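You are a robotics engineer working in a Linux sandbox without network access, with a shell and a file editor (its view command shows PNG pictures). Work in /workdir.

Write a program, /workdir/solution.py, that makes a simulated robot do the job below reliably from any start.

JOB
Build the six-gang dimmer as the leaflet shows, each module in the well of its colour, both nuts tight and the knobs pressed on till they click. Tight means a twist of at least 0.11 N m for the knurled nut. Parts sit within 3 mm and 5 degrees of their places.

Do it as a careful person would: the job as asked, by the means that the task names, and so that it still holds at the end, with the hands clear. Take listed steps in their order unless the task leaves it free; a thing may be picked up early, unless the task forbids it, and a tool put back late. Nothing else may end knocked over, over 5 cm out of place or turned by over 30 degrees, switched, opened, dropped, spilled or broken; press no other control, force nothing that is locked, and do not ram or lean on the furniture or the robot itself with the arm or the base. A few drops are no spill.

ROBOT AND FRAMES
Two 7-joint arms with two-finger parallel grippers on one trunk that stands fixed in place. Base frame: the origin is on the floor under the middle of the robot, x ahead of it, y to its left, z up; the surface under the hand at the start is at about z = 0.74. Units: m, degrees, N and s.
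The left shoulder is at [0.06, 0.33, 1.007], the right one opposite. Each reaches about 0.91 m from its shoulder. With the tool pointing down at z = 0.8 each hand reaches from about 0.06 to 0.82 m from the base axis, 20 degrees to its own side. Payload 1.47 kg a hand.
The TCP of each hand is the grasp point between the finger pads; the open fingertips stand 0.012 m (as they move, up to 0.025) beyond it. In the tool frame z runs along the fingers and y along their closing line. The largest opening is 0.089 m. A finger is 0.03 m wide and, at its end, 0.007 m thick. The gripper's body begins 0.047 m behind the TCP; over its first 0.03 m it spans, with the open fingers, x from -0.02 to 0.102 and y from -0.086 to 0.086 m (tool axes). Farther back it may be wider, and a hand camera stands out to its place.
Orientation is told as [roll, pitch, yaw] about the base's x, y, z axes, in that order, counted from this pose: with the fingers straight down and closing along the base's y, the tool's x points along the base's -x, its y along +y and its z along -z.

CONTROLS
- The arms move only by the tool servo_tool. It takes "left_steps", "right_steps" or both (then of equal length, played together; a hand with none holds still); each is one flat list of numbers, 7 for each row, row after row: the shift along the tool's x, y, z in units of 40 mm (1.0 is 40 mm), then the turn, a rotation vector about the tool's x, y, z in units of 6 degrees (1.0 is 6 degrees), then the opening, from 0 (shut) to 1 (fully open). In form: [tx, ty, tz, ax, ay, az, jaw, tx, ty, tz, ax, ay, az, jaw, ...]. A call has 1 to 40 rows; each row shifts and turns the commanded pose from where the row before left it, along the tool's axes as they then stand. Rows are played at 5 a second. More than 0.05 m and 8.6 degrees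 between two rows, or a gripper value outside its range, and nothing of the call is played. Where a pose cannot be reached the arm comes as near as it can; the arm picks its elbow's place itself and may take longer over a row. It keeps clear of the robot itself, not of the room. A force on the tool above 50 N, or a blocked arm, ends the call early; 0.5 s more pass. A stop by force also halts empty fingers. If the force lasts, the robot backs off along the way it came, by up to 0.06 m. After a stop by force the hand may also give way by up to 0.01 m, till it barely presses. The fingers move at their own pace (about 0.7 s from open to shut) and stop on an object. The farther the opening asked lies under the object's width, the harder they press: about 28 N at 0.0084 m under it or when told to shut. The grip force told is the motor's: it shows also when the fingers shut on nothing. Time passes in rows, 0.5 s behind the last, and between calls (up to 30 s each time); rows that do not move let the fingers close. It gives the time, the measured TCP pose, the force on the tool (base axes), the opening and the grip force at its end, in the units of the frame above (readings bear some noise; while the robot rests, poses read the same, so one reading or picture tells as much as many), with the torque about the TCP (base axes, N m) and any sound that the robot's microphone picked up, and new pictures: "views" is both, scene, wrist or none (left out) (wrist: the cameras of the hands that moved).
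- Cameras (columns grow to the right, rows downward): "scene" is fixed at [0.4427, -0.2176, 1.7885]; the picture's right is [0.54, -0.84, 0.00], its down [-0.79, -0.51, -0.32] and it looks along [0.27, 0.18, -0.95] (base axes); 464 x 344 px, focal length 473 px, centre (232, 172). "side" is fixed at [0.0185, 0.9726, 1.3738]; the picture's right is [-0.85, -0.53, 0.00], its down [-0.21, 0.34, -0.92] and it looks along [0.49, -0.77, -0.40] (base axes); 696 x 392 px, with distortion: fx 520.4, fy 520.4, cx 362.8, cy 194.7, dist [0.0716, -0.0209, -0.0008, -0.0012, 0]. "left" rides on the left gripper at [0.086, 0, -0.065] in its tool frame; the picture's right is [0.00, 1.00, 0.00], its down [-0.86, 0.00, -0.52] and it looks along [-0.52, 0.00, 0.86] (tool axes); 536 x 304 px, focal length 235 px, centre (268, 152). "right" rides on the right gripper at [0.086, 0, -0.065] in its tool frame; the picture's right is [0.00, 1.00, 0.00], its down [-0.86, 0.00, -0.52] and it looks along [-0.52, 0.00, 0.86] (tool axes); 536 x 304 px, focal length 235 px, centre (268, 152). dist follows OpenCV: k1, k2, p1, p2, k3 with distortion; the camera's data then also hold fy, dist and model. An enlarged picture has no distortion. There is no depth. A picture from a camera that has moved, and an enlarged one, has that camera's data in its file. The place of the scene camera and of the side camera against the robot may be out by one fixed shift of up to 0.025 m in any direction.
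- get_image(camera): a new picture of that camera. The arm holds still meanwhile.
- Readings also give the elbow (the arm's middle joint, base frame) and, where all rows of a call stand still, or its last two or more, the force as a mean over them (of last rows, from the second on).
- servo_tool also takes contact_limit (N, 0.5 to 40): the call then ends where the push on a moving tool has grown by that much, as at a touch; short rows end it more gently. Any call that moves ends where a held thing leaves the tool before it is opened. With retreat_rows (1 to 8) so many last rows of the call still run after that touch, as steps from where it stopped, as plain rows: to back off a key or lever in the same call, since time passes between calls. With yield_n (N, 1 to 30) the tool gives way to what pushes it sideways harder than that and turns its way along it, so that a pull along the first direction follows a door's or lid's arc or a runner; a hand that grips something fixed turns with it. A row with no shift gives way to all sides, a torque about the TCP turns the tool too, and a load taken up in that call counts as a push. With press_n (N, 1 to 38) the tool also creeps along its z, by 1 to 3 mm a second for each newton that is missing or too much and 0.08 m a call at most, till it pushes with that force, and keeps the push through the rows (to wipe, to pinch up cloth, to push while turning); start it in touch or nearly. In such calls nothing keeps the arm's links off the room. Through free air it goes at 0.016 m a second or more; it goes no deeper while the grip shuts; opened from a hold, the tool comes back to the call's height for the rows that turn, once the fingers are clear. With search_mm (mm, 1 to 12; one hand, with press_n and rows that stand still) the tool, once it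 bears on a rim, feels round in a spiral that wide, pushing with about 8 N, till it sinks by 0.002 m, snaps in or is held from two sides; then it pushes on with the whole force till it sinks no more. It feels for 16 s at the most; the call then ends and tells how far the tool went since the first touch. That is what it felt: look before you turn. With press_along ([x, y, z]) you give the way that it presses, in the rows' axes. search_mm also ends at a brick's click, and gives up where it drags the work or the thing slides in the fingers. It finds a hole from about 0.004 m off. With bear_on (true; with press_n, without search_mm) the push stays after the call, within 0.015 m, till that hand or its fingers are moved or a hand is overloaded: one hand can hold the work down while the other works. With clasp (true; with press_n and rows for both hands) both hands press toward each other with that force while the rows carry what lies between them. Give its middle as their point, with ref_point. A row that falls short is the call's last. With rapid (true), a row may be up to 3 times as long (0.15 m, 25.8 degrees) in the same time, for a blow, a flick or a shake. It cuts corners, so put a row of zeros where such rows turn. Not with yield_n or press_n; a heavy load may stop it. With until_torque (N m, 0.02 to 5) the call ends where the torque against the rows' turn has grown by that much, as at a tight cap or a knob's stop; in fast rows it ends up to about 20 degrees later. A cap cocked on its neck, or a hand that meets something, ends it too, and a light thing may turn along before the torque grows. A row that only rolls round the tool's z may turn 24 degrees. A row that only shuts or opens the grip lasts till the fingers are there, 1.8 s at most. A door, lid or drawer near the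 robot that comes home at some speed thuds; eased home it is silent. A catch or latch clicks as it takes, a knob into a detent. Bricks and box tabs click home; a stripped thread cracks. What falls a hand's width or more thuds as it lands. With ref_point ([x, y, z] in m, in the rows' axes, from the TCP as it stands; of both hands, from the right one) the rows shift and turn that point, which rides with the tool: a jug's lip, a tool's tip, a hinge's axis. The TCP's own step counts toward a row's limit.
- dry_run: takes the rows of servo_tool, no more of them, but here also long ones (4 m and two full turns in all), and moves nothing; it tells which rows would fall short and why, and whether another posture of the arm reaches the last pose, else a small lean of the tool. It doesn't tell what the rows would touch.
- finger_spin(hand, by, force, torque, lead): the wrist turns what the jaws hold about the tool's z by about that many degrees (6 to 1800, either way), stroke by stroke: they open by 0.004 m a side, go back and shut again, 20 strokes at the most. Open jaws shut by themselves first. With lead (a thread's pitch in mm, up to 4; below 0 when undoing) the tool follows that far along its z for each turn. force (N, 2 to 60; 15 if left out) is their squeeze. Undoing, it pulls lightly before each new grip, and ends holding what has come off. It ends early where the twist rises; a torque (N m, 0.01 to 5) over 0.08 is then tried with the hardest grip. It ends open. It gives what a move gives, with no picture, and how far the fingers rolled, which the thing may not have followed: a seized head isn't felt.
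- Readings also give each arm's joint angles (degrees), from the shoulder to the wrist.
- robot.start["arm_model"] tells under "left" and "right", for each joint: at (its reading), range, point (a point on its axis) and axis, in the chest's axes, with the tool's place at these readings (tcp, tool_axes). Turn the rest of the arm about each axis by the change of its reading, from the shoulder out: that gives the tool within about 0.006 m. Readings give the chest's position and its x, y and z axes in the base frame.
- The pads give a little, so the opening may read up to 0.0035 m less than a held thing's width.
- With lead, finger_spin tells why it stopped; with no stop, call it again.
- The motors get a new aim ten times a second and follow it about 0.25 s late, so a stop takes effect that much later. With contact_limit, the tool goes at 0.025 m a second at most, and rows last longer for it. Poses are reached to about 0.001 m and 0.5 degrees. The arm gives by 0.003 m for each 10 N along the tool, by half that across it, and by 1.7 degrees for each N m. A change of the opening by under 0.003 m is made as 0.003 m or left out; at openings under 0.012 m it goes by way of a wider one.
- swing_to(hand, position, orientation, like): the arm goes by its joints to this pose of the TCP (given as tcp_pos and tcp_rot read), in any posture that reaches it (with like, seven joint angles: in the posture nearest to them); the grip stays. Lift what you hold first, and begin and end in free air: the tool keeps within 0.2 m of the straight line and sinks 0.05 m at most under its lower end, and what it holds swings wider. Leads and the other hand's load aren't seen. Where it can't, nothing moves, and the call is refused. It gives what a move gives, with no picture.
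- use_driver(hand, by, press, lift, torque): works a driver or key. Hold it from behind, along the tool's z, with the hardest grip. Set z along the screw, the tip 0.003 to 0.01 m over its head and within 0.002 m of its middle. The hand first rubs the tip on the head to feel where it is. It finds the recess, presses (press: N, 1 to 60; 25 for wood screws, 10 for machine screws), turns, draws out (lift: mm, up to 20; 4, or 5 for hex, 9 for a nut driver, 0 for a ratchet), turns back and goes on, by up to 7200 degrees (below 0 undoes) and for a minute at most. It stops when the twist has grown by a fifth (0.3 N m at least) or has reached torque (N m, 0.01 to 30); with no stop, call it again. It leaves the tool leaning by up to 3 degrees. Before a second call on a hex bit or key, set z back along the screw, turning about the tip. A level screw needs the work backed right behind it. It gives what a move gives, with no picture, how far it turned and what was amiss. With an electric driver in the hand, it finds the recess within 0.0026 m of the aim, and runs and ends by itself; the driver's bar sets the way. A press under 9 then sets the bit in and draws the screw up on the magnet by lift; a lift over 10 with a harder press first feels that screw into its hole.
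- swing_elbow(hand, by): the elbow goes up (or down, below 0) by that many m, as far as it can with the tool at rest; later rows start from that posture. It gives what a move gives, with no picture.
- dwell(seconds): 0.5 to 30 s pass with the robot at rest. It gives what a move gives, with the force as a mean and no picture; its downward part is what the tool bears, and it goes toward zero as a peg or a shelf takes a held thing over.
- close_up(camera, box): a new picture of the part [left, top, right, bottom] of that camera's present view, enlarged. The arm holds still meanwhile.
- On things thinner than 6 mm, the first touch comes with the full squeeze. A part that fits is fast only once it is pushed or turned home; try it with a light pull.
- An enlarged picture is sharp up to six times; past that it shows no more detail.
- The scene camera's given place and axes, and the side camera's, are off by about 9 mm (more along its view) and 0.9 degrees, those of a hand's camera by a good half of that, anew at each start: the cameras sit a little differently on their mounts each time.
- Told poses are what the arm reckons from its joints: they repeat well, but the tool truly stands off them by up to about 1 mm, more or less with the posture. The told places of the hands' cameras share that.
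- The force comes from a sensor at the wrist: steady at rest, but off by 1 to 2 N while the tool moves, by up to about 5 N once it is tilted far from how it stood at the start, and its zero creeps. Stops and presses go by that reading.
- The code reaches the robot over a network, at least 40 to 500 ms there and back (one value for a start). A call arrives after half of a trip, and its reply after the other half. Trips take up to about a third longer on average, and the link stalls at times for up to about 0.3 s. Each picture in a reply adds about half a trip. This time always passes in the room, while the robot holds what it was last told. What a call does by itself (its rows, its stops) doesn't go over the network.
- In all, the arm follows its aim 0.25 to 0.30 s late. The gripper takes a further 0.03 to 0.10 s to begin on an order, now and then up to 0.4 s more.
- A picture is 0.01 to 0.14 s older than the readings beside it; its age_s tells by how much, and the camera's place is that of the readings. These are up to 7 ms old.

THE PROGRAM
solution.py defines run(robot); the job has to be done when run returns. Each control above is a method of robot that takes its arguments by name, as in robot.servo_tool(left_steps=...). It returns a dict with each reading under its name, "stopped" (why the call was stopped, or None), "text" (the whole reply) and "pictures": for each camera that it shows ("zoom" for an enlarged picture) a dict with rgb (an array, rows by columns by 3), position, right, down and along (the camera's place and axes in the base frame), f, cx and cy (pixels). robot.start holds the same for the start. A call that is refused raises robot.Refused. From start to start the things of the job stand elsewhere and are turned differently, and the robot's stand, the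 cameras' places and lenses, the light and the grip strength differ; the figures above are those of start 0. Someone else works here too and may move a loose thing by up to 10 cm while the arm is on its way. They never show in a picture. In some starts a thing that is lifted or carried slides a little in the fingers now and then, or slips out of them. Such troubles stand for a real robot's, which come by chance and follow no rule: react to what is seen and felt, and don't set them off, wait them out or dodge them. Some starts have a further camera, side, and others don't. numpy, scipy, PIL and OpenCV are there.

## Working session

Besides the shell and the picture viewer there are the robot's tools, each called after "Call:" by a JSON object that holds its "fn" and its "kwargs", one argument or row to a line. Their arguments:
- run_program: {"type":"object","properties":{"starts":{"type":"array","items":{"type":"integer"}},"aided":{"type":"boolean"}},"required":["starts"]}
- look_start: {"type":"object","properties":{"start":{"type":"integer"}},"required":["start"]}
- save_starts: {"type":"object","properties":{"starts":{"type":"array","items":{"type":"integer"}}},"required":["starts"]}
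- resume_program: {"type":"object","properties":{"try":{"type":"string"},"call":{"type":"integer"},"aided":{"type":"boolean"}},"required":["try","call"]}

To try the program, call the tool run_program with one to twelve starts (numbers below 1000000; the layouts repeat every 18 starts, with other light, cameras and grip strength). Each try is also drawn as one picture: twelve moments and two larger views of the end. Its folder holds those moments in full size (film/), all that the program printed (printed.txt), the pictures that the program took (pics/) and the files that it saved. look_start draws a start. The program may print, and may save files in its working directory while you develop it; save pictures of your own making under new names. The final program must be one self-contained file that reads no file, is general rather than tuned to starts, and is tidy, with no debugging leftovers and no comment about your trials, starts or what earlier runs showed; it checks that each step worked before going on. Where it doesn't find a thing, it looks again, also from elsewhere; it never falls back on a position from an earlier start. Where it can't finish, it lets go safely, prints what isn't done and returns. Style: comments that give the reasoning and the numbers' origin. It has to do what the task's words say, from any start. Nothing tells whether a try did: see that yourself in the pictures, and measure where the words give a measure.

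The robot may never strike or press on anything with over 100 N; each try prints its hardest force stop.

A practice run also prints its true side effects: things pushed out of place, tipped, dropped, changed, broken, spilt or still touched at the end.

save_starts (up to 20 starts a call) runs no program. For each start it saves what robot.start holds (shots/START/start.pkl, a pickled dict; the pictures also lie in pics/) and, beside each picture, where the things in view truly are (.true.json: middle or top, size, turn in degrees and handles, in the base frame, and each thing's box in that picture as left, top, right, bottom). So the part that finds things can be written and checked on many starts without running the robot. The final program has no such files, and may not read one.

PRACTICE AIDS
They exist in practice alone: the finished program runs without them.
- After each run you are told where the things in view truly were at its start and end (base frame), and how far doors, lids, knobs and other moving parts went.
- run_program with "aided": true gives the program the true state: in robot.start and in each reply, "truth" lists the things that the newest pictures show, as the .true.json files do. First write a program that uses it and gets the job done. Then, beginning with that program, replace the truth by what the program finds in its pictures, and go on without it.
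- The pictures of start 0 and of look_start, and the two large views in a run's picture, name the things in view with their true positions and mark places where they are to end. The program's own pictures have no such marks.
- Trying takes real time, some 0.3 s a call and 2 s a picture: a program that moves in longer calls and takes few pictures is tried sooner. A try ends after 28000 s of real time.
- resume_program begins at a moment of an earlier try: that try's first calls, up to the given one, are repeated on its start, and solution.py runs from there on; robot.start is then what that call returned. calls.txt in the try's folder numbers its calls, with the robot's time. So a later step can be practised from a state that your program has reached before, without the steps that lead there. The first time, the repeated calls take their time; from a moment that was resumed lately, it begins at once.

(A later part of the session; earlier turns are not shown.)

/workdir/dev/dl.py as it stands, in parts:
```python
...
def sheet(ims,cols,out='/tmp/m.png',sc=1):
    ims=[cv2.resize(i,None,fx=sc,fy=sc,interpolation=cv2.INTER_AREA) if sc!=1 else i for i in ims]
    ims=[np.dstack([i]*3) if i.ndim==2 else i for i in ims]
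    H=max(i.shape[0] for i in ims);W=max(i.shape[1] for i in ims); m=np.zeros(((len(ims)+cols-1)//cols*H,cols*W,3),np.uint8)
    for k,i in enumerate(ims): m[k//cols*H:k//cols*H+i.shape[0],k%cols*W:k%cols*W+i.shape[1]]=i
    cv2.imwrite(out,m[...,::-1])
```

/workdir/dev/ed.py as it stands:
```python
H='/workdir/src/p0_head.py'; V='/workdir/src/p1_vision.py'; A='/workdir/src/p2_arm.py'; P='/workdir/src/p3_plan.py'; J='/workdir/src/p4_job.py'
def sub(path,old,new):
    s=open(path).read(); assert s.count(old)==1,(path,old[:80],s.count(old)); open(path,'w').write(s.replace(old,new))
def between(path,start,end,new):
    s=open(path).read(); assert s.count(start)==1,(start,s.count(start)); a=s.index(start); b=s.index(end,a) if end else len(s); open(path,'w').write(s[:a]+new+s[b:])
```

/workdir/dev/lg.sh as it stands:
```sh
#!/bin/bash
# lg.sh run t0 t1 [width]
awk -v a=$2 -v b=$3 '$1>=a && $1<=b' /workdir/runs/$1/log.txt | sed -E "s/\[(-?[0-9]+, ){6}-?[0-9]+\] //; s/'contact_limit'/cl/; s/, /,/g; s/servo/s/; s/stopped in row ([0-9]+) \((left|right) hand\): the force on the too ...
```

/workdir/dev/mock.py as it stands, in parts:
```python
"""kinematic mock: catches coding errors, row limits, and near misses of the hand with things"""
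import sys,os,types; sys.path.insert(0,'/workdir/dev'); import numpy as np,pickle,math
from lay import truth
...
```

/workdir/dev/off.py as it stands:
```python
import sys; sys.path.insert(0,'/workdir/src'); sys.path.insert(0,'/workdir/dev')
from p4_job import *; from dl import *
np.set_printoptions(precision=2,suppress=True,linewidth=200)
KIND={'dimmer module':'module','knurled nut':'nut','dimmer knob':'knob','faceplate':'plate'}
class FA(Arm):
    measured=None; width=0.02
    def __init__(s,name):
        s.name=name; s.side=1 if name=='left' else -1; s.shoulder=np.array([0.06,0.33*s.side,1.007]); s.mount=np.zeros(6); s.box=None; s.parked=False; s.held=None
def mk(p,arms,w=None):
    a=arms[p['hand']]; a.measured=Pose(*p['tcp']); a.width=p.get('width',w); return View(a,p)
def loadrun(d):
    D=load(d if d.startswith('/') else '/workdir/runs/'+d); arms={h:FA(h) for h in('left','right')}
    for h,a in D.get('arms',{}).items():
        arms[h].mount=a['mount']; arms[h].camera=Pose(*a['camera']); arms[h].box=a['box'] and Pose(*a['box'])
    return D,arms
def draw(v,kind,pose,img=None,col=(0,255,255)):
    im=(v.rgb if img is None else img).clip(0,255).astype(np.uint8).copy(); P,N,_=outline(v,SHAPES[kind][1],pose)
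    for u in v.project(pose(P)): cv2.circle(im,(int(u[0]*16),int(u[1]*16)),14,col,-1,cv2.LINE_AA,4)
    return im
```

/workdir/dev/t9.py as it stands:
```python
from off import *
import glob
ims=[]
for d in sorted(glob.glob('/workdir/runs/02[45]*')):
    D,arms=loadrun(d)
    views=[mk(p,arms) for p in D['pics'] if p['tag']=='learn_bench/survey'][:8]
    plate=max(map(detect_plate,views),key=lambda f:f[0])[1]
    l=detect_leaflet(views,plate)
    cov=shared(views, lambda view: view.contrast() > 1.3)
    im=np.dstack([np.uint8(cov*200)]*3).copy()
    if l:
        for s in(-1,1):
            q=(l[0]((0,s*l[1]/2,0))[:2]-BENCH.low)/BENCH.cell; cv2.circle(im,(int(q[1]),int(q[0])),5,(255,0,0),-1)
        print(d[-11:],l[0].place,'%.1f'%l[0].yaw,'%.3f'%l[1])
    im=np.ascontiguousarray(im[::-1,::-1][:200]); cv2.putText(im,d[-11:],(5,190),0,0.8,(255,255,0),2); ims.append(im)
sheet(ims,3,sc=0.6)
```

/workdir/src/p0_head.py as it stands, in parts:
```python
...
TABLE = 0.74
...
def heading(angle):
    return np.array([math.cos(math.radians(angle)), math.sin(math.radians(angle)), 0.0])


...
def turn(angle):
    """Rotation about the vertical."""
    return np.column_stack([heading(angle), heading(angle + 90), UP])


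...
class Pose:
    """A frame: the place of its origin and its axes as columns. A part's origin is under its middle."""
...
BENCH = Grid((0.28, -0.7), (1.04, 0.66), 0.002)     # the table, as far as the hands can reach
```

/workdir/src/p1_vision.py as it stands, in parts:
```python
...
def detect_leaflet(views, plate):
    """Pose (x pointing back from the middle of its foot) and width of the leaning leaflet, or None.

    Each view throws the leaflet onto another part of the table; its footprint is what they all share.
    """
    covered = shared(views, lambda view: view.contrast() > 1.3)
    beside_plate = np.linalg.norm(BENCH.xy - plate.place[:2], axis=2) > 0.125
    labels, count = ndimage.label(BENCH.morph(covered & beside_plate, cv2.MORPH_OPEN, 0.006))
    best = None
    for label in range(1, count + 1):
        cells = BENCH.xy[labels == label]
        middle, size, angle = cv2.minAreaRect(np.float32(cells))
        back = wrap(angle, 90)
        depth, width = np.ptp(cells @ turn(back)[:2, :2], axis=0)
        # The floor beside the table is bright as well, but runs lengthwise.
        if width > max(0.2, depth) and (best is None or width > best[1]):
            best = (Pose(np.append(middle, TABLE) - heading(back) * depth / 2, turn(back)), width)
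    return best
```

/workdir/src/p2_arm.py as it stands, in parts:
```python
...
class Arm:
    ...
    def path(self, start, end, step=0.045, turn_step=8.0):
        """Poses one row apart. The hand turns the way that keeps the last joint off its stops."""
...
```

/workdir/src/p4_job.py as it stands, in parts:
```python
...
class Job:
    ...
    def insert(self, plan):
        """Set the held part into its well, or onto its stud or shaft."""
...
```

View /tmp/m.png

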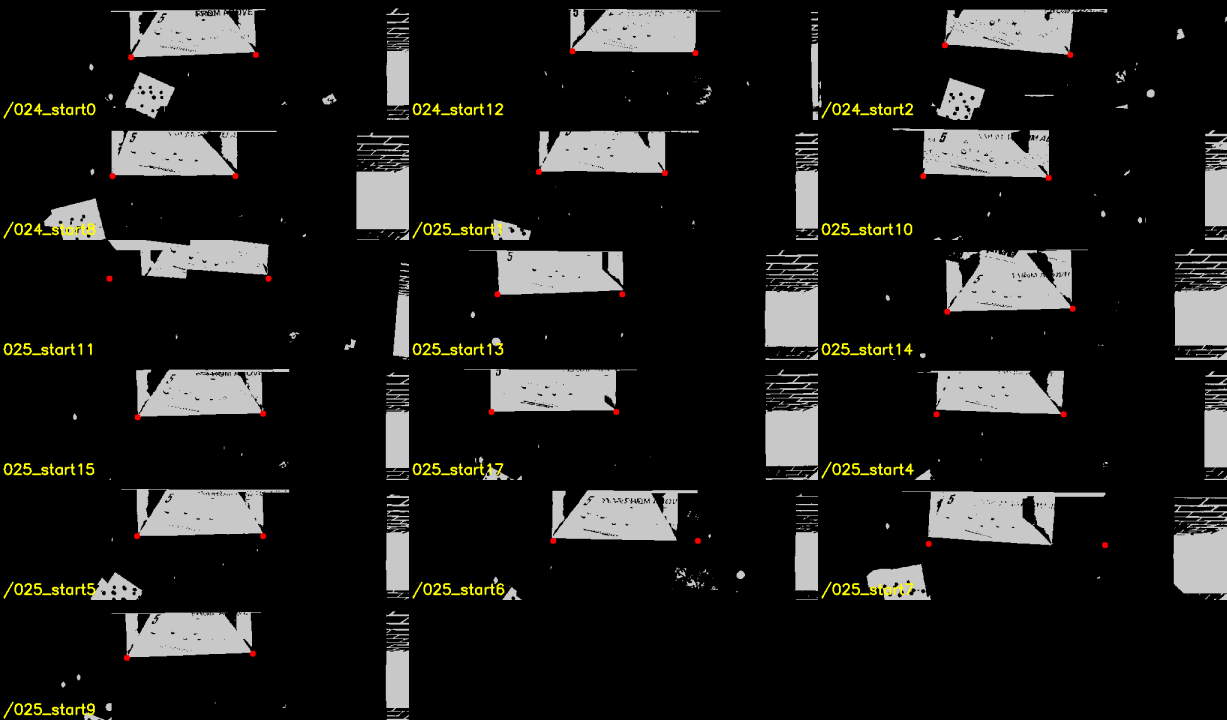

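```bash
cd /workdir; cat > /tmp/e.py <<'EOF'
import sys; sys.path.insert(0,'/workdir/dev')
from ed import *
between(V,"        cells = BENCH.xy[labels == label]\n","        # The floor beside the table",'''        cells = BENCH.xy[labels == label]
        cells = cells[cells[:, 0] < cells[:, 0].min() + 0.08]     # farther back it merges with the wall
        back = min(np.arange(-15, 15, 0.5), key=lambda yaw: np.mean(cells @ heading(yaw)[:2]) - np.min(cells @ heading(yaw)[:2]))
        low, high = np.percentile(cells @ turn(back)[:2, :2], (0, 100), axis=0)
        depth, width = high - low
''')
sub(V,"best = (Pose(np.append(middle, TABLE) - heading(back) * depth / 2, turn(back)), width)","best = (Pose(turn(back) @ (low[0], (low[1] + high[1]) / 2, TABLE), turn(back)), width)")
sub(V,"if width > max(0.2, depth) and (best is None or width > best[1]):","if width > 0.25 and (best is None or width > best[1]):")
sub(V,"        depth, width = high - low\n        # The floor beside the table is bright as well, but runs lengthwise.\n","        width = high[1] - low[1]\n")
sub(V,"low, high = np.percentile(cells @ turn(back)[:2, :2], (0, 100), axis=0)","local = cells @ turn(back)[:2, :2]\n        low, high = local.min(0), local.max(0)")
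EOF
python /tmp/e.py; tail -25 src/p1_vision.py; cd dev; python t9.py
```

```text
    cells = np.argwhere(labels == np.argmax(np.bincount(labels.ravel())[1:]) + 1)
    inside = cv2.fillConvexPoly(np.zeros(BENCH.shape, np.uint8), cv2.convexHull(np.int32(cells[:, ::-1])), 1)
    return ndimage.distance_transform_edt(inside) * BENCH.cell


def detect_leaflet(views, plate):
    """Pose (x pointing back from the middle of its foot) and width of the leaning leaflet, or None.

    Each view throws the leaflet onto another part of the table; its footprint is what they all share.
    """
    covered = shared(views, lambda view: view.contrast() > 1.3)
    beside_plate = np.linalg.norm(BENCH.xy - plate.place[:2], axis=2) > 0.125
    labels, count = ndimage.label(BENCH.morph(covered & beside_plate, cv2.MORPH_OPEN, 0.006))
    best = None
    for label in range(1, count + 1):
        cells = BENCH.xy[labels == label]
        cells = cells[cells[:, 0] < cells[:, 0].min() + 0.08]     # farther back it merges with the wall
        back = min(np.arange(-15, 15, 0.5), key=lambda yaw: np.mean(cells @ heading(yaw)[:2]) - np.min(cells @ heading(yaw)[:2]))
        local = cells @ turn(back)[:2, :2]
        low, high = local.min(0), local.max(0)
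        width = high[1] - low[1]
        if width > 0.25 and (best is None or width > best[1]):
            best = (Pose(turn(back) @ (low[0], (low[1] + high[1]) / 2, TABLE), turn(back)), width)
    return best

/024_start0 [0.86 0.02 0.74] 2.5 0.418
024_start12 [ 0.87 -0.09  0.74] 0.0 0.410
/024_start2 [0.87 0.03 0.74] -4.5 0.418
/024_start8 [0.86 0.08 0.74] 0.0 0.410
/025_start1 [0.87 0.02 0.74] -0.5 0.421
025_start10 [0.85 0.1  0.74] -1.5 0.419
025_start11 [ 0.92 -0.02  0.74] 2.5 0.424
025_start13 [0.86 0.16 0.74] 2.5 0.410
025_start14 [0.81 0.02 0.74] 1.5 0.416
025_start15 [ 0.86 -0.01  0.74] 1.5 0.416
025_start17 [0.87 0.18 0.74] 0.5 0.417
/025_start4 [0.87 0.06 0.74] -2.0 0.419
/025_start5 [ 0.86 -0.01  0.74] 1.5 0.420
/025_start6 [ 0.84 -0.03  0.74] -1.0 0.415
/025_start7 [0.84 0.09 0.74] -3.5 0.415
/025_start9 [0.86 0.03 0.74] 2.0 0.418
```

```bash
cd /workdir; cat > /tmp/e.py <<'EOF'
import sys; sys.path.insert(0,'/workdir/dev')
from ed import *
sub(V,"        if width > 0.25 and (best is None or width > best[1]):","        # The floor beside the table is bright as well, but it comes up to the robot.\n        if width > 0.25 and low[0] > 0.5 and (best is None or width > best[1]):")
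EOF
python /tmp/e.py; grep -H "slipped" runs/*/printed.txt; cd dev; cat dl.py; python - <<'EOF'
from off import *
D,arms=loadrun('025_start17')
for i,p in enumerate(D['pics']):
    if p['time']>1050: print(i,'%.0f'%p['time'],p['tag'],p['hand'])
print([t for t in D['pics'][-1]['truth'] if 'knob' in t['name']])
EOF
```

```text
runs/024_start12/printed.txt:124 s: the part slipped out of the fingers
runs/025_start14/printed.txt:314 s: the part slipped out of the fingers
runs/025_start17/printed.txt:200 s: the part slipped out of the fingers
runs/025_start17/printed.txt:852 s: the part slipped out of the fingers
runs/025_start17/printed.txt:1061 s: the part slipped out of the fingers
runs/025_start9/printed.txt:1512 s: the part slipped out of the fingers
import pickle,cv2,numpy as np,glob,sys
def load(d):
    D=pickle.load(open(d+'/data.pkl','rb'))
    for p in D['pics']: p['rgb']=cv2.imdecode(p['png'],1)[...,::-1].copy()
    return D
def sheet(ims,cols,out='/tmp/m.png',sc=1):
    ims=[cv2.resize(i,None,fx=sc,fy=sc,interpolation=cv2.INTER_AREA) if sc!=1 else i for i in ims]
    ims=[np.dstack([i]*3) if i.ndim==2 else i for i in ims]
    H=max(i.shape[0] for i in ims);W=max(i.shape[1] for i in ims); m=np.zeros(((len(ims)+cols-1)//cols*H,cols*W,3),np.uint8)
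    for k,i in enumerate(ims): m[k//cols*H:k//cols*H+i.shape[0],k%cols*W:k%cols*W+i.shape[1]]=i
    cv2.imwrite(out,m[...,::-1])
149 1059 handle/take/see_held left
150 1065 take_stock/check_slots/sits left
151 1065 take_stock/check_slots/sits left
152 1065 take_stock/check_slots/sits left
153 1065 take_stock/check_slots/sits left
154 1065 take_stock/check_slots/sits left
155 1065 take_stock/check_slots/sits left
156 1069 take_stock/check_slots/sits left
157 1069 take_stock/check_slots/sits left
158 1075 take_stock/check_slots/sits left
159 1075 take_stock/check_slots/sits left
160 1079 take_stock/recount/survey left
161 1082 take_stock/recount/survey left
162 1085 take_stock/recount/survey left
163 1088 take_stock/recount/survey left
164 1095 take_stock/recount/survey right
165 1098 take_stock/recount/survey right
166 1100 take_stock/recount/survey right
167 1103 take_stock/recount/survey right
168 1113 handle/inspect left
169 1113 handle/inspect left
170 1120 handle/take/see_held left
171 1126 handle/insert/see_held left
172 1148 handle/inspect left
173 1148 handle/inspect left
174 1152 take_stock/check_slots/sits left
175 1152 take_stock/check_slots/sits left
176 1152 take_stock/check_slots/sits left
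177 1152 take_stock/check_slots/sits left
178 1152 take_stock/check_slots/sits left
179 1152 take_stock/check_slots/sits left
180 1156 take_stock/check_slots/sits left
181 1162 take_stock/check_slots/sits left
182 1166 take_stock/recount/survey left
183 1169 take_stock/recount/survey left
184 1172 take_stock/recount/survey left
185 1174 take_stock/recount/survey left
186 1180 take_stock/recount/survey right
187 1182 take_stock/recount/survey right
188 1185 take_stock/recount/survey right
189 1188 take_stock/recount/survey right
190 1194 handle/inspect left
191 1194 handle/inspect left
[{'name': 'dimmer knob', 'centre': [0.58, 0.085, 0.786], 'size': [0.024, 0.024, 0.016], 'yaw': 79.0, 'tilt': 0, 'foot_top_z': [0.778, 0.794]}, {'name': 'dimmer knob', 'centre': [0.58, 0.155, 0.786], 'size': [0.024, 0.024, 0.016], 'yaw': -58.0, 'tilt': 0, 'foot_top_z': [0.778, 0.794]}, {'name': 'dimmer knob', 'centre': [0.58, 0.12, 0.786], 'size': [0.024, 0.024, 0.016], 'yaw': 76.0, 'tilt': 0, 'foot_top_z': [0.778, 0.794]}, {'name': 'dimmer knob', 'centre': [0.71, 0.083, 0.752], 'size': [0.024, 0.024, 0.016], 'yaw': -21.0, 'tilt': 87, 'foot_top_z': [0.736, 0.767]}, {'name': 'dimmer knob', 'centre': [0.64, 0.085, 0.786], 'size': [0.024, 0.024, 0.016], 'yaw': 155.0, 'tilt': 0, 'foot_top_z': [0.778, 0.794]}, {'name': 'dimmer knob', 'centre': [0.64, 0.12, 0.786], 'size': [0.024, 0.024, 0.016], 'yaw': 110.0, 'tilt': 0, 'foot_top_z': [0.778, 0.794]}]
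```

```bash
cd /workdir/dev; python - <<'EOF'
from off import *
D,arms=loadrun('025_start17')
sheet([D['pics'][i]['rgb'] for i in (172,173,190,191,169,170)],2)
EOF
```

```text
(no output)
```

View /tmp/m.png

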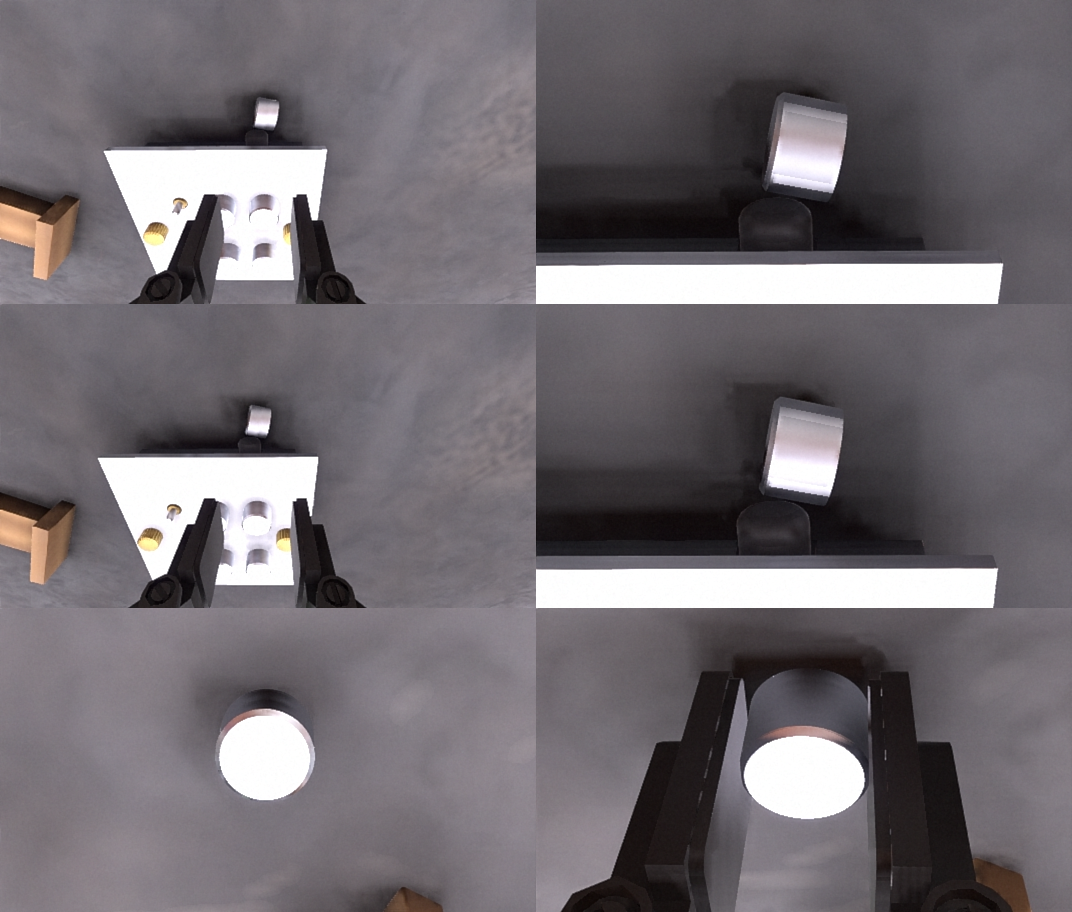

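```bash
cd /workdir; grep -H "search_mm" runs/02[245]*/log.txt | sed -E "s/\[(-?[0-9]+, ){6}-?[0-9]+\] //; s/runs.//; s/.log.txt//" | cut -c1-420; grep -H SETBACK runs/02[45]*/log.txt | sed "s/runs.//; s/.log.txt//" | cut -c1-150
```

```text
022_start0: 248.2 handle/insert #111 r servo 1 {'press_n': 8, 'search_mm': 3} [579.4, 54.0, 783.7] [0.2, 1.1, -89.0] F [5.0, 7.2, 7.1] w 38.0 ['the right tool went since the first touch: [-0.0002, -0.0005, 0.0]']
022_start12: 166.8 handle/insert #79 r servo 1 {'press_n': 8, 'search_mm': 3} [630.2, -30.5, 785.0] [0.0, 0.5, -89.8] F [-0.2, 0.3, 0.5] w 38.1 ['the right tool went since the first touch: [-0.0004, 0.0009, -0.0088]', 'stopped in row 1 (right hand): it sank and bears again, or is held from two sides; the commanded pose is now the measured one']
022_start12: 430.8 handle/insert #217 r servo 1 {'press_n': 8, 'search_mm': 3} [660.1, -90.2, 808.1] [-0.4, -0.2, -89.6] F [-0.9, -0.7, 0.3] w 18.0 ['the right tool went since the first touch: [-0.001, -0.0013, -0.0036]', 'stopped in row 1 (right hand): it sank and bears again, or is held from two sides; the commanded pose is now the measured one']
022_start16: 212.9 handle/insert #98 r servo 1 {'press_n': 8, 'search_mm': 3} [579.5, -115.2, 787.0] [0.2, 9.4, -91.3] F [2.5, 4.0, 6.8] w 38.0 ['the right tool went since the first touch: [-0.0007, 0.0007, 0.0001]']
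022_start16: 350.1 handle/insert #170 r servo 1 {'press_n': 8, 'search_mm': 3} [641.4, -119.0, 819.4] [0.3, 0.1, -90.4] F [1.1, 1.2, 6.7] w 38.0 ['the right tool went since the first touch: [0.0003, -0.0038, 0.0]']
022_start16: 398.6 handle/insert #190 r servo 1 {'press_n': 8, 'search_mm': 3} [641.4, -118.5, 819.5] [0.5, 0.4, -90.5] F [2.1, 0.3, 7.8] w 38.0 ['the right tool went since the first touch: [0.0007, -0.0037, 0.0]']
022_start16: 446.9 handle/insert #210 r servo 1 {'press_n': 8, 'search_mm': 3} [643.7, -115.4, 819.5] [0.1, 0.4, -90.1] F [-0.5, 0.7, 8.7] w 38.0 ['the right tool went since the first touch: [0.0027, 0.0003, -0.0001]']
022_start16: 495.4 handle/insert #230 r servo 1 {'press_n': 8, 'search_mm': 3} [643.7, -115.1, 819.4] [0.2, 0.2, -90.2] F [-0.2, 1.5, 7.4] w 38.0 ['the right tool went since the first touch: [0.0027, 0.0001, 0.0]']
022_start2: 734.0 handle/insert #269 r servo 1 {'press_n': 8, 'search_mm': 3} [659.7, -18.0, 814.8] [0.4, 0.2, -88.7] F [1.4, 1.2, 7.0] w 17.6 ['the right tool went since the first touch: [-0.0012, 0.0007, -0.0013]']
022_start2: 792.1 handle/insert #289 r servo 1 {'press_n': 8, 'search_mm': 3} [661.3, -14.1, 814.8] [-0.3, 0.0, -90.6] F [-8.2, -0.1, 8.7] w 17.6 ['the right tool went since the first touch: [0.0005, 0.003, -0.0019]']
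022_start2: 852.2 handle/insert #310 r servo 1 {'press_n': 8, 'search_mm': 3} [661.7, -21.3, 816.2] [0.7, 0.3, -90.5] F [3.8, 1.1, 7.2] w 17.6 ['the right tool went since the first touch: [0.001, -0.0034, -0.0006]']
022_start3: 331.6 handle/insert #163 l servo 1 {'press_n': 8, 'search_mm': 3} [639.1, 36.5, 788.9] [-1.7, 20.5, 89.5] F [0.0, 0.6, 0.1] w 38.1 ['the left tool went since the first touch: [-0.0016, 0.001, 0.0007]', 'stopped in row 1 (left hand): it sank and bears again, or is held from two sides; the commanded pose is now the measured one']
022_start3: 374.5 handle/insert #179 l servo 1 {'press_n': 8, 'search_mm': 3} [641.0, 106.8, 787.0] [0.5, 20.2, 89.8] F [-4.1, -0.5, 8.7] w 38.1 ['the left tool went since the first touch: [0.0003, 0.0007, -0.0001]']
022_start8: 216.5 handle/insert #101 l servo 1 {'press_n': 8, 'search_mm': 3} [580.0, 87.7, 787.2] [-1.3, 10.4, 90.4] F [0.5, -0.8, 1.3] w 38.0 ['the left tool went since the first touch: [-0.0011, 0.0004, 0.0005]', 'stopped in row 1 (left hand): it sank and bears again, or is held from two sides; the commanded pose is now the measured one']
022_start8: 342.3 handle/insert #160 l servo 1 {'press_n': 8, 'search_mm': 3} [641.1, 121.7, 784.1] [0.1, 0.7, 88.5] F [-0.7, -4.9, 7.3] w 38.0 ['the left tool went since the first touch: [-0.0003, 0.0004, 0.0]']
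022_start8: 405.3 handle/insert #192 r servo 1 {'press_n': 8, 'search_mm': 3} [640.1, 153.9, 787.3] [-0.1, 20.2, -89.8] F [-0.4, 0.2, 0.7] w 38.0 ['the right tool went since the first touch: [-0.0004, -0.0009, -0.0073]', 'stopped in row 1 (right hand): it sank and bears again, or is held from two sides; the commanded pose is now the measured one']
022_start8: 708.2 handle/insert #277 l servo 1 {'press_n': 8, 'search_mm': 3} [614.8, 61.7, 815.8] [-0.1, 0.2, 88.8] F [0.0, 3.2, 8.0] w 17.5 ['the left tool went since the first touch: [0.0037, 0.0021, -0.0015]']
022_start8: 759.8 handle/insert #298 l servo 1 {'press_n': 8, 'search_mm': 3} [612.5, 61.5, 815.1] [0.0, 0.3, 90.1] F [-3.1, 2.6, 9.7] w 17.5 ['the left tool went since the first touch: [0.0014, 0.0023, -0.0011]']
022_start8: 811.3 handle/insert #319 l servo 1 {'press_n': 8, 'search_mm': 3} [612.2, 65.2, 814.9] [-0.1, 0.0, 88.5] F [-5.3, 2.6, 10.2] w 17.5 ['the left tool went since the first touch: [0.0013, 0.0053, -0.001]']
022_start8: 854.4 handle/insert #340 l servo 1 {'press_n': 8, 'search_mm': 3} [614.9, 66.6, 816.4] [-0.4, -0.1, 89.5] F [-0.6, 4.6, 8.9] w 17.5 ['the left tool went since the first touch: [0.0043, 0.0071, -0.0001]']
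024_start0: 199.3 handle/insert #99 r servo 1 {'press_n': 8, 'search_mm': 4} [639.9, 21.0, 784.0] [0.0, 0.4, -89.5] F [-0.1, 0.9, 0.1] w 38.0 ['the right tool went since the first touch: [-0.0003, -0.0001, -0.0069]', 'stopped in row 1 (right hand): it sank and bears again, or is held from two sides; the commanded pose is now the measured one']
024_start12: 183.3 handle/insert #94 r servo 1 {'press_n': 8, 'search_mm': 4} [629.7, -65.8, 784.5] [0.2, 0.6, -89.0] F [0.8, 0.0, 0.9] w 38.1 ['the right tool went since the first touch: [-0.0014, 0.0019, -0.0088]', 'stopped in row 1 (right hand): it sank and bears again, or is held from two sides; the commanded pose is now the measured one']
024_start12: 211.9 handle/insert #111 r servo 1 {'press_n': 8, 'search_mm': 4} [629.7, -31.7, 783.8] [0.7, 1.2, -89.1] F [-0.1, 0.4, 1.4] w 38.1 ['the right tool went since the first touch: [-0.0005, 0.0007, -0.0085]', 'stopped in row 1 (right hand): it sank and bears again, or is held from two sides; the commanded pose is now the measured one']
024_start12: 276.0 handle/insert #144 r servo 1 {'press_n': 8, 'search_mm': 4} [689.9, -30.6, 786.5] [0.4, 10.7, -89.3] F [-0.3, 0.2, 1.9] w 38.1 ['the right tool went since the first touch: [-0.0004, 0.0012, -0.0088]', 'stopped in row 1 (right hand): it sank and bears again, or is held from two sides; the commanded pose is now the measured one']
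024_start12: 316.4 handle/insert #161 r servo 1 {'press_n': 8, 'search_mm': 4} [629.5, 1.4, 834.0] [0.5, 20.5, -88.7] F [1.5, 0.6, 7.4] w 38.1 ['the right tool went since the first touch: [-0.0005, -0.0014, -0.0001]']
024_start12: 368.1 handle/insert #183 r servo 1 {'press_n': 8, 'search_mm': 4} [629.2, 5.8, 830.9] [0.3, -0.2, -87.9] F [-0.2, -1.6, 7.5] w 38.1 ['the right tool went since the first touch: [-0.0006, 0.001, -0.0001]']
024_start12: 419.1 handle/insert #205 r servo 1 {'press_n': 8, 'search_mm': 4} [631.6, 3.3, 828.3] [0.3, 0.0, -88.0] F [-0.1, 1.1, 7.1] w 38.1 ['the right tool went since the first touch: [0.001, -0.0013, 0.0]']
024_start12: 470.3 handle/insert #227 r servo 1 {'press_n': 8, 'search_mm': 4} [630.1, 4.9, 828.3] [0.1, 0.4, -89.4] F [-0.5, -0.4, 7.0] w 38.1 ['the right tool went since the first touch: [0.0005, 0.0008, -0.0001]']
024_start12: 521.5 handle/insert #249 r servo 1 {'press_n': 8, 'search_mm': 4} [630.4, 5.6, 828.3] [0.0, 0.2, -89.6] F [-0.9, -0.7, 7.1] w 38.1 ['the right tool went since the first touch: [0.0002, 0.0007, 0.0]']
024_start12: 572.6 handle/insert #271 r servo 1 {'press_n': 8, 'search_mm': 4} [630.0, 5.9, 828.6] [0.2, 0.1, -89.1] F [-1.9, -2.0, 8.5] w 38.1 ['the right tool went since the first touch: [0.0004, 0.0006, -0.0001]']
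024_start12: 623.4 handle/insert #293 r servo 1 {'press_n': 8, 'search_mm': 4} [630.2, 5.0, 828.3] [0.3, 0.0, -90.1] F [0.0, -2.7, 7.7] w 38.1 ['the right tool went since the first touch: [-0.0001, 0.0007, 0.0]']
024_start2: 192.3 handle/insert #82 r servo 1 {'press_n': 8, 'search_mm': 4} [689.7, -79.2, 785.5] [0.1, 0.1, -90.0] F [0.0, -1.1, 1.3] w 38.1 ['the right tool went since the first touch: [0.0003, -0.0003, -0.0072]', 'stopped in row 1 (right hand): it sank and bears again, or is held from two sides; the commanded pose is now the measured one']
024_start8: 203.7 handle/insert #104 l servo 1 {'press_n': 8, 'search_mm': 4} [581.5, 87.3, 786.2] [0.0, 10.0, 89.8] F [-0.8, -0.8, 1.1] w 38.0 ['the left tool went since the first touch: [-0.0003, -0.0004, -0.0074]', 'stopped in row 1 (left hand): it sank and bears again, or is held from two sides; the commanded pose is now the measured one']
025_start10: 195.6 handle/insert #98 r servo 1 {'press_n': 8, 'search_mm': 4} [580.8, 21.7, 784.1] [0.2, 0.4, -89.9] F [-0.2, 0.1, 0.8] w 38.2 ['the right tool went since the first touch: [-0.0015, 0.0021, -0.0088]', 'stopped in row 1 (right hand): it sank and bears again, or is held from two sides; the commanded pose is now the measured one']
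025_start10: 604.1 handle/insert #251 l servo 1 {'press_n': 8, 'search_mm': 4} [610.2, 80.4, 808.6] [-0.2, 0.1, 88.2] F [-1.2, 0.2, 0.8] w 17.6 ['the left tool went since the first touch: [-0.0015, -0.0001, -0.0034]', 'stopped in row 1 (left hand): it sank and bears again, or is held from two sides; the commanded pose is now the measured one']
025_start10:1010.9 handle/insert #392 l servo 1 {'press_n': 8, 'search_mm': 4} [640.2, 56.7, 810.6] [-0.8, 20.3, 88.8] F [0.1, 0.5, 0.7] w 23.0 ['the left tool went since the first touch: [-0.0031, 0.0001, -0.0098]', 'stopped in row 1 (left hand): it sank and bears again, or is held from two sides; the commanded pose is now the measured one']
025_start11: 163.7 handle/insert #71 r servo 1 {'press_n': 8, 'search_mm': 4} [628.7, -62.8, 784.6] [1.9, -0.3, -91.0] F [-0.8, -0.3, 7.3] w 37.9 ['the right tool went since the first touch: [0.0024, -0.0016, -0.0086]']
025_start11: 258.9 handle/insert #131 r servo 1 {'press_n': 8, 'search_mm': 4} [689.8, 3.5, 787.3] [0.1, 12.7, -90.7] F [1.2, -0.3, 0.5] w 37.9 ['the right tool went since the first touch: [-0.003, 0.0023, -0.0085]', 'stopped in row 1 (right hand): it sank and bears again, or is held from two sides; the commanded pose is now the measured one']
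025_start11: 402.3 handle/insert #209 r servo 1 {'press_n': 8, 'search_mm': 4} [629.7, -26.4, 783.9] [0.2, 0.3, -91.5] F [-0.4, -0.9, 1.8] w 37.9 ['the right tool went since the first touch: [-0.0008, -0.0004, -0.0085]', 'stopped in row 1 (right hand): it sank and bears again, or is held from two sides; the commanded pose is now the measured one']
025_start14: 213.7 handle/insert #96 l servo 1 {'press_n': 8, 'search_mm': 4} [639.7, 86.1, 783.9] [-0.3, 1.2, 90.0] F [-1.3, -5.6, 7.3] w 37.9 ['the left tool went since the first touch: [-0.0007, 0.0008, 0.0001]']
025_start14: 424.9 handle/insert #214 r servo 1 {'press_n': 8, 'search_mm': 4} [640.3, 118.1, 789.7] [0.1, 20.2, -89.7] F [0.6, -1.1, 0.5] w 37.9 ['the right tool went since the first touch: [-0.0009, -0.0011, -0.0072]', 'stopped in row 1 (right hand): it sank and bears again, or is held from two sides; the commanded pose is now the measured one']
025_start15: 235.2 handle/insert #115 r servo 1 {'press_n': 8, 'search_mm': 4} [579.7, 55.2, 784.4] [0.6, -0.1, -90.2] F [-0.4, 0.3, 1.3] w 38.1 ['the right tool went since the first touch: [-0.0008, -0.0029, -0.0089]', 'stopped in row 1 (right hand): it sank and bears again, or is held from two sides; the commanded pose is now the measured one']
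025_start15: 273.3 handle/insert #132 r servo 1 {'press_n': 8, 'search_mm': 4} [640.4, 19.6, 783.7] [0.2, -0.4, -90.2] F [-0.4, -0.2, 1.5] w 38.1 ['the right tool went since the first touch: [-0.0007, -0.0021, -0.0089]', 'stopped in row 1 (right hand): it sank and bears again, or is held from two sides; the commanded pose is now the measured one']
025_start4: 884.8 handle/insert #331 l servo 1 {'press_n': 8, 'search_mm': 4} [580.0, 20.4, 807.9] [-0.3, 0.5, 90.0] F [-0.5, 0.9, 1.0] w 23.7 ['the left tool went since the first touch: [-0.0006, 0.0, -0.0073]', 'stopped in row 1 (left hand): it sank and bears again, or is held from two sides; the commanded pose is now the measured one']
025_start5: 231.4 handle/insert #114 r servo 1 {'press_n': 8, 'search_mm': 4} [579.7, 58.6, 785.0] [0.1, -1.4, -91.3] F [1.2, -1.1, 8.5] w 38.2 ['the right tool went since the first touch: [0.0003, 0.0011, 0.0001]']
025_start5: 262.7 handle/insert #131 r servo 1 {'press_n': 8, 'search_mm': 4} [639.9, 54.7, 783.3] [-0.2, 0.0, -90.3] F [0.2, 0.3, 1.1] w 38.2 ['the right tool went since the first touch: [0.0008, 0.0004, -0.0073]', 'stopped in row 1 (right hand): it sank and bears again, or is held from two sides; the commanded pose is now the measured one']
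025_start5: 330.2 handle/insert #161 r servo 1 {'press_n': 8, 'search_mm': 4} [640.4, 20.4, 784.2] [-0.4, -0.7, -90.5] F [-4.5, -2.8, 10.2] w 38.2 ['the right tool went since the first touch: [0.001, 0.001, 0.0]']
025_start5:1001.6 handle/insert #401 l servo 1 {'press_n': 8, 'search_mm': 4} [640.0, -13.1, 812.5] [-0.7, 21.0, 89.6] F [0.0, 0.2, 1.2] w 23.8 ['the left tool went since the first touch: [0.0016, 0.0014, -0.0098]', 'stopped in row 1 (left hand): it sank and bears again, or is held from two sides; the commanded pose is now the measured one']
025_start6: 189.8 handle/insert #99 r servo 1 {'press_n': 8, 'search_mm': 4} [579.3, 54.5, 783.5] [0.5, 0.2, -90.0] F [0.9, -0.8, 0.9] w 37.9 ['the right tool went since the first touch: [0.0, -0.0005, -0.0073]', 'stopped in row 1 (right hand): it sank and bears again, or is held from two sides; the commanded pose is now the measured one']
025_start7: 205.4 handle/insert #100 l servo 1 {'press_n': 8, 'search_mm': 4} [579.7, 122.1, 787.3] [-0.4, 10.9, 89.8] F [-1.2, -9.7, 9.5] w 38.0 ['the left tool went since the first touch: [0.0, 0.0009, -0.0001]']
025_start7: 281.2 handle/insert #144 r servo 1 {'press_n': 8, 'search_mm': 4} [639.3, 118.7, 788.4] [0.1, 20.1, -89.9] F [-0.3, -0.3, 0.9] w 38.0 ['the right tool went since the first touch: [-0.0006, -0.0002, -0.007]', 'stopped in row 1 (right hand): it sank and bears again, or is held from two sides; the commanded pose is now the measured one']
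025_start7: 335.2 handle/insert #178 r servo 1 {'press_n': 8, 'search_mm': 4} [638.9, 155.4, 788.4] [0.8, 20.6, -89.9] F [-0.7, 0.7, 0.7] w 38.0 ['the right tool went since the first touch: [-0.0012, -0.0006, -0.0071]', 'stopped in row 1 (right hand): it sank and bears again, or is held from two sides; the commanded pose is now the measured one']
025_start9: 193.1 handle/insert #79 l servo 1 {'press_n': 8, 'search_mm': 4} [640.0, 55.6, 785.1] [-0.5, 0.7, 89.2] F [0.4, -0.6, 0.4] w 38.1 ['the left tool went since the first touch: [-0.0007, 0.0004, -0.0068]', 'stopped in row 1 (left hand): it sank and bears again, or is held from two sides; the commanded pose is now the measured one']
025_start9: 271.7 handle/insert #114 r servo 1 {'press_n': 8, 'search_mm': 4} [578.7, 55.2, 790.8] [0.8, 1.0, -90.1] F [0.4, 1.7, 0.5] w 38.1 ['the right tool went since the first touch: [-0.0014, -0.0005, 0.0005]', 'stopped in row 1 (right hand): it sank and bears again, or is held from two sides; the commanded pose is now the measured one']
025_start9: 396.4 handle/insert #169 r servo 1 {'press_n': 8, 'search_mm': 4} [579.4, 56.7, 789.4] [0.1, -1.3, -89.8] F [1.8, -1.7, 8.3] w 38.1 ['the right tool went since the first touch: [-0.0008, 0.0016, 0.0002]']
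025_start9: 532.2 handle/insert #226 r servo 1 {'press_n': 8, 'search_mm': 4} [578.7, 58.0, 783.9] [0.7, -0.8, -90.6] F [11.3, -0.1, 5.2] w 38.1 ['the right tool went since the first touch: [-0.0014, 0.0008, 0.0002]']
025_start9: 659.3 handle/insert #282 r servo 1 {'press_n': 8, 'search_mm': 4} [586.3, 57.2, 831.0] [0.1, 10.4, -90.2] F [-1.1, 2.5, 7.0] w 38.1 ['the right tool went since the first touch: [0.0049, 0.0023, -0.0035]']
025_start9: 833.4 handle/insert #365 r servo 1 {'press_n': 8, 'search_mm': 4} [640.2, 20.0, 783.6] [0.0, 0.3, -89.9] F [-0.5, 1.0, 0.5] w 38.1 ['the right tool went since the first touch: [-0.0005, 0.0003, -0.0075]', 'stopped in row 1 (right hand): it sank and bears again, or is held from two sides; the commanded pose is now the measured one']
025_start9:1479.0 handle/insert #524 r servo 1 {'press_n': 8, 'search_mm': 4} [580.3, 57.2, 809.3] [0.4, 0.6, -90.1] F [-0.9, 0.6, 0.8] w 23.1 ['the right tool went since the first touch: [-0.0007, -0.0006, -0.0073]', 'stopped in row 1 (right hand): it sank and bears again, or is held from two sides; the commanded pose is now the measured one']
025_start9:1788.2 handle/insert #668 l servo 1 {'press_n': 8, 'search_mm': 4} [639.7, 54.6, 807.6] [-1.0, 0.2, 89.8] F [-1.1, 0.2, 0.4] w 23.1 ['the left tool went since the first touch: [-0.0016, 0.0002, -0.0074]', 'stopped in row 1 (left hand): it sank and bears again, or is held from two sides; the commanded pose is now the measured one']
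024_start12: 123.5 handle/insert SETBACK the part slipped out of the fingers
024_start12: 316.4 handle/insert SETBACK the module does not go in
024_start12: 368.1 handle/insert SETBACK the module does not go in
024_start12: 419.1 handle/insert SETBACK the module does not go in
024_start12: 470.3 handle/insert SETBACK the module does not go in
024_start12: 521.5 handle/insert SETBACK the module does not go in
024_start12: 572.6 handle/insert SETBACK the module does not go in
024_start12: 623.4 handle/insert SETBACK the module does not go in
024_start8: 142.3 handle/inspect SETBACK there is no module at [ 0.64 -0.56]
024_start8: 425.6 handle/inspect SETBACK there is no nut at [ 0.58 -0.55]
024_start8: 429.2 handle/inspect SETBACK there is no nut at [ 0.64 -0.57]
024_start8: 432.8 handle/inspect SETBACK there is no nut at [ 0.69 -0.55]
024_start8: 436.8 handle/inspect SETBACK there is no nut at [ 0.53 -0.55]
024_start8: 440.4 handle/inspect SETBACK there is no nut at [ 0.48 -0.56]
024_start8: 443.8 handle/inspect SETBACK there is no nut at [ 0.46 -0.55]
024_start8: 448.2 handle/inspect SETBACK there is no nut at [ 0.58 -0.55]
025_start11: 120.2 handle/inspect SETBACK there is no module at [ 0.68 -0.48]
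025_start11: 167.3 handle/seat_module SETBACK no red module is seen in its well
025_start11: 222.8 handle/inspect SETBACK there is no module at [ 0.73 -0.15]
025_start11: 262.3 handle/seat_module SETBACK no red module is seen in its well
025_start11: 360.6 handle/inspect SETBACK there is no module at [ 0.73 -0.25]
025_start11: 412.0 handle/inspect SETBACK there is no module at [ 0.62 -0.26]
025_start14: 267.8 handle/take SETBACK the fingers did not find the module
025_start14: 273.2 handle/inspect SETBACK there is no module at [ 0.66 -0.07]
025_start14: 314.5 travel/rise SETBACK the part slipped out of the fingers
025_start17: 200.2 insert/travel SETBACK the part slipped out of the fingers
025_start17: 852.2 travel/rise SETBACK the part slipped out of the fingers
025_start17:1060.9 travel/rise SETBACK the part slipped out of the fingers
025_start17:1147.5 handle/inspect SETBACK there is no knob at [0.71 0.08]
025_start17:1149.0 handle SETBACK no part that is needed can be taken
025_start17:1194.1 handle/inspect SETBACK there is no knob at [0.71 0.08]
025_start6: 254.1 handle SETBACK no part that is needed can be taken
025_start6: 295.4 handle SETBACK no part that is needed can be taken
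025_start6: 348.7 handle SETBACK no part that is needed can be taken
025_start6: 404.7 handle SETBACK no part that is needed can be taken
025_start6: 456.4 handle SETBACK no part that is needed can be taken
025_start6: 508.1 handle SETBACK no part that is needed can be taken
025_start7: 225.3 handle/take SETBACK the fingers did not find the module
025_start7: 287.6 handle/inspect SETBACK there is no module at [ 0.74 -0.18]
025_start9: 271.7 handle/insert SETBACK the module does not go in
025_start9: 396.4 handle/insert SETBACK the module does not go in
025_start9: 538.7 handle/seat_module SETBACK no blue module is seen in its well
025_start9: 659.3 handle/insert SETBACK the module does not go in
025_start9:1511.6 travel/rise SETBACK the part slipped out of the fingers
```

```bash
cd /workdir; dev/lg.sh 025_start15 215 240 190; dev/lg.sh 025_start9 515 541 190
```

```text
 216.2 handle/take #107 r s 2 [697.7,-202.9,780.7] [-0.1,0.1,107.2] F [-0.9,0.0,0.7] w 38.1 
 216.2 take/see_held FIT 41 module q 0.97 [698.0,-202.1,739.6] yaw -72.8 d [-0.3,0.4,-0.4] [0.0,0.0,0.0]
 218.8 travel/rise #109 r s 8 [697.1,-202.8,847.2] [-0.1,0.1,107.2] F [-0.6,0.1,-0.1] w 38.1 
 224.4 insert/travel #110 r s 24 [580.3,57.4,845.7] [0.1,-0.2,-90.2] F [-1.0,-0.1,0.1] w 38.1 
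 224.4 insert/see_held FIT 42 module q 0.94 [580.4,58.8,804.7] yaw 89.8 d [2.1,-0.0,-0.3] [0.0,0.0,0.0]
 228.0 handle/insert #112 r s 13 {cl: 4.0} [580.0,58.1,796.7] [0.1,-0.2,-90.1] F [-0.9,-0.2,0.2] w 38.1 
 229.5 handle/insert #113 r s 12 {cl: 4.0} [580.2,58.1,793.4] [0.1,-0.2,-90.2] F [-0.5,0.0,0.9] w 38.1 ["TOUCH 4
 230.8 handle/insert #114 r s 3 {'press_n': 5} [580.4,58.2,793.3] [0.1,0.0,-90.2] F [-1.3,0.1,4.6] w 38.1 
 235.2 handle/insert #115 r s 1 {'press_n': 8,'search_mm': 4} [579.7,55.2,784.4] [0.6,-0.1,-90.2] F [-0.4,0.3,1.3] w 38.1 ['the right tool went since the first touch: [-0.0008,-0.0029,-0.008
 237.7 seat_module/release #116 r s 2 [580.0,55.6,784.5] [0.6,-0.1,-90.2] F [1.3,-1.3,0.6] w 43.7 
 239.8 release/rise #117 r s 7 [579.5,56.3,828.9] [0.6,-0.1,-90.2] F [-0.8,-0.1,0.2] w 44.1 
 239.8 seat_module/sits FIT 43 module q 0.96 [579.9,56.7,742.7] yaw 89.8 d [-0.4,0.6,0.1] [0.0,-0.8,-0.1]
 239.8 handle PLAN right module green [559.8,-352.1] lean 0 w 0.038 facing 276 cost 1.4 clear 77.9 [0.0,-30.0] 0
 532.2 handle/insert #226 r s 1 {'press_n': 8,'search_mm': 4} [578.7,58.0,783.9] [0.7,-0.8,-90.6] F [11.3,-0.1,5.2] w 38.1 ['the right tool went since the first touch: [-0.0014,0.0008,0.0002
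 534.3 seat_module/release #227 r s 2 [579.5,57.6,784.4] [0.8,-0.8,-90.6] F [1.3,0.0,-0.3] w 43.7 
 536.8 release/rise #228 r s 7 [569.7,61.8,827.7] [-0.4,-1.1,-90.3] F [0.2,0.2,0.2] w 44.1 
 538.7 release/rise #229 r s 4 [578.7,58.1,829.2] [0.7,-1.0,-90.4] F [-0.1,0.8,0.0] w 44.1 
 538.7 seat_module/sits FIT 91 module q 0.19 [582.4,55.8,744.7] yaw 90.3 d [0.2,-1.5,2.1] [2.7,1.0,0.4]
 538.7 handle/seat_module SETBACK no blue module is seen in its well
 541.0 let_go/release #231 r s 2 [578.7,58.1,829.2] [0.7,-1.0,-90.4] F [-0.2,0.9,0.0] w 50.8 
```

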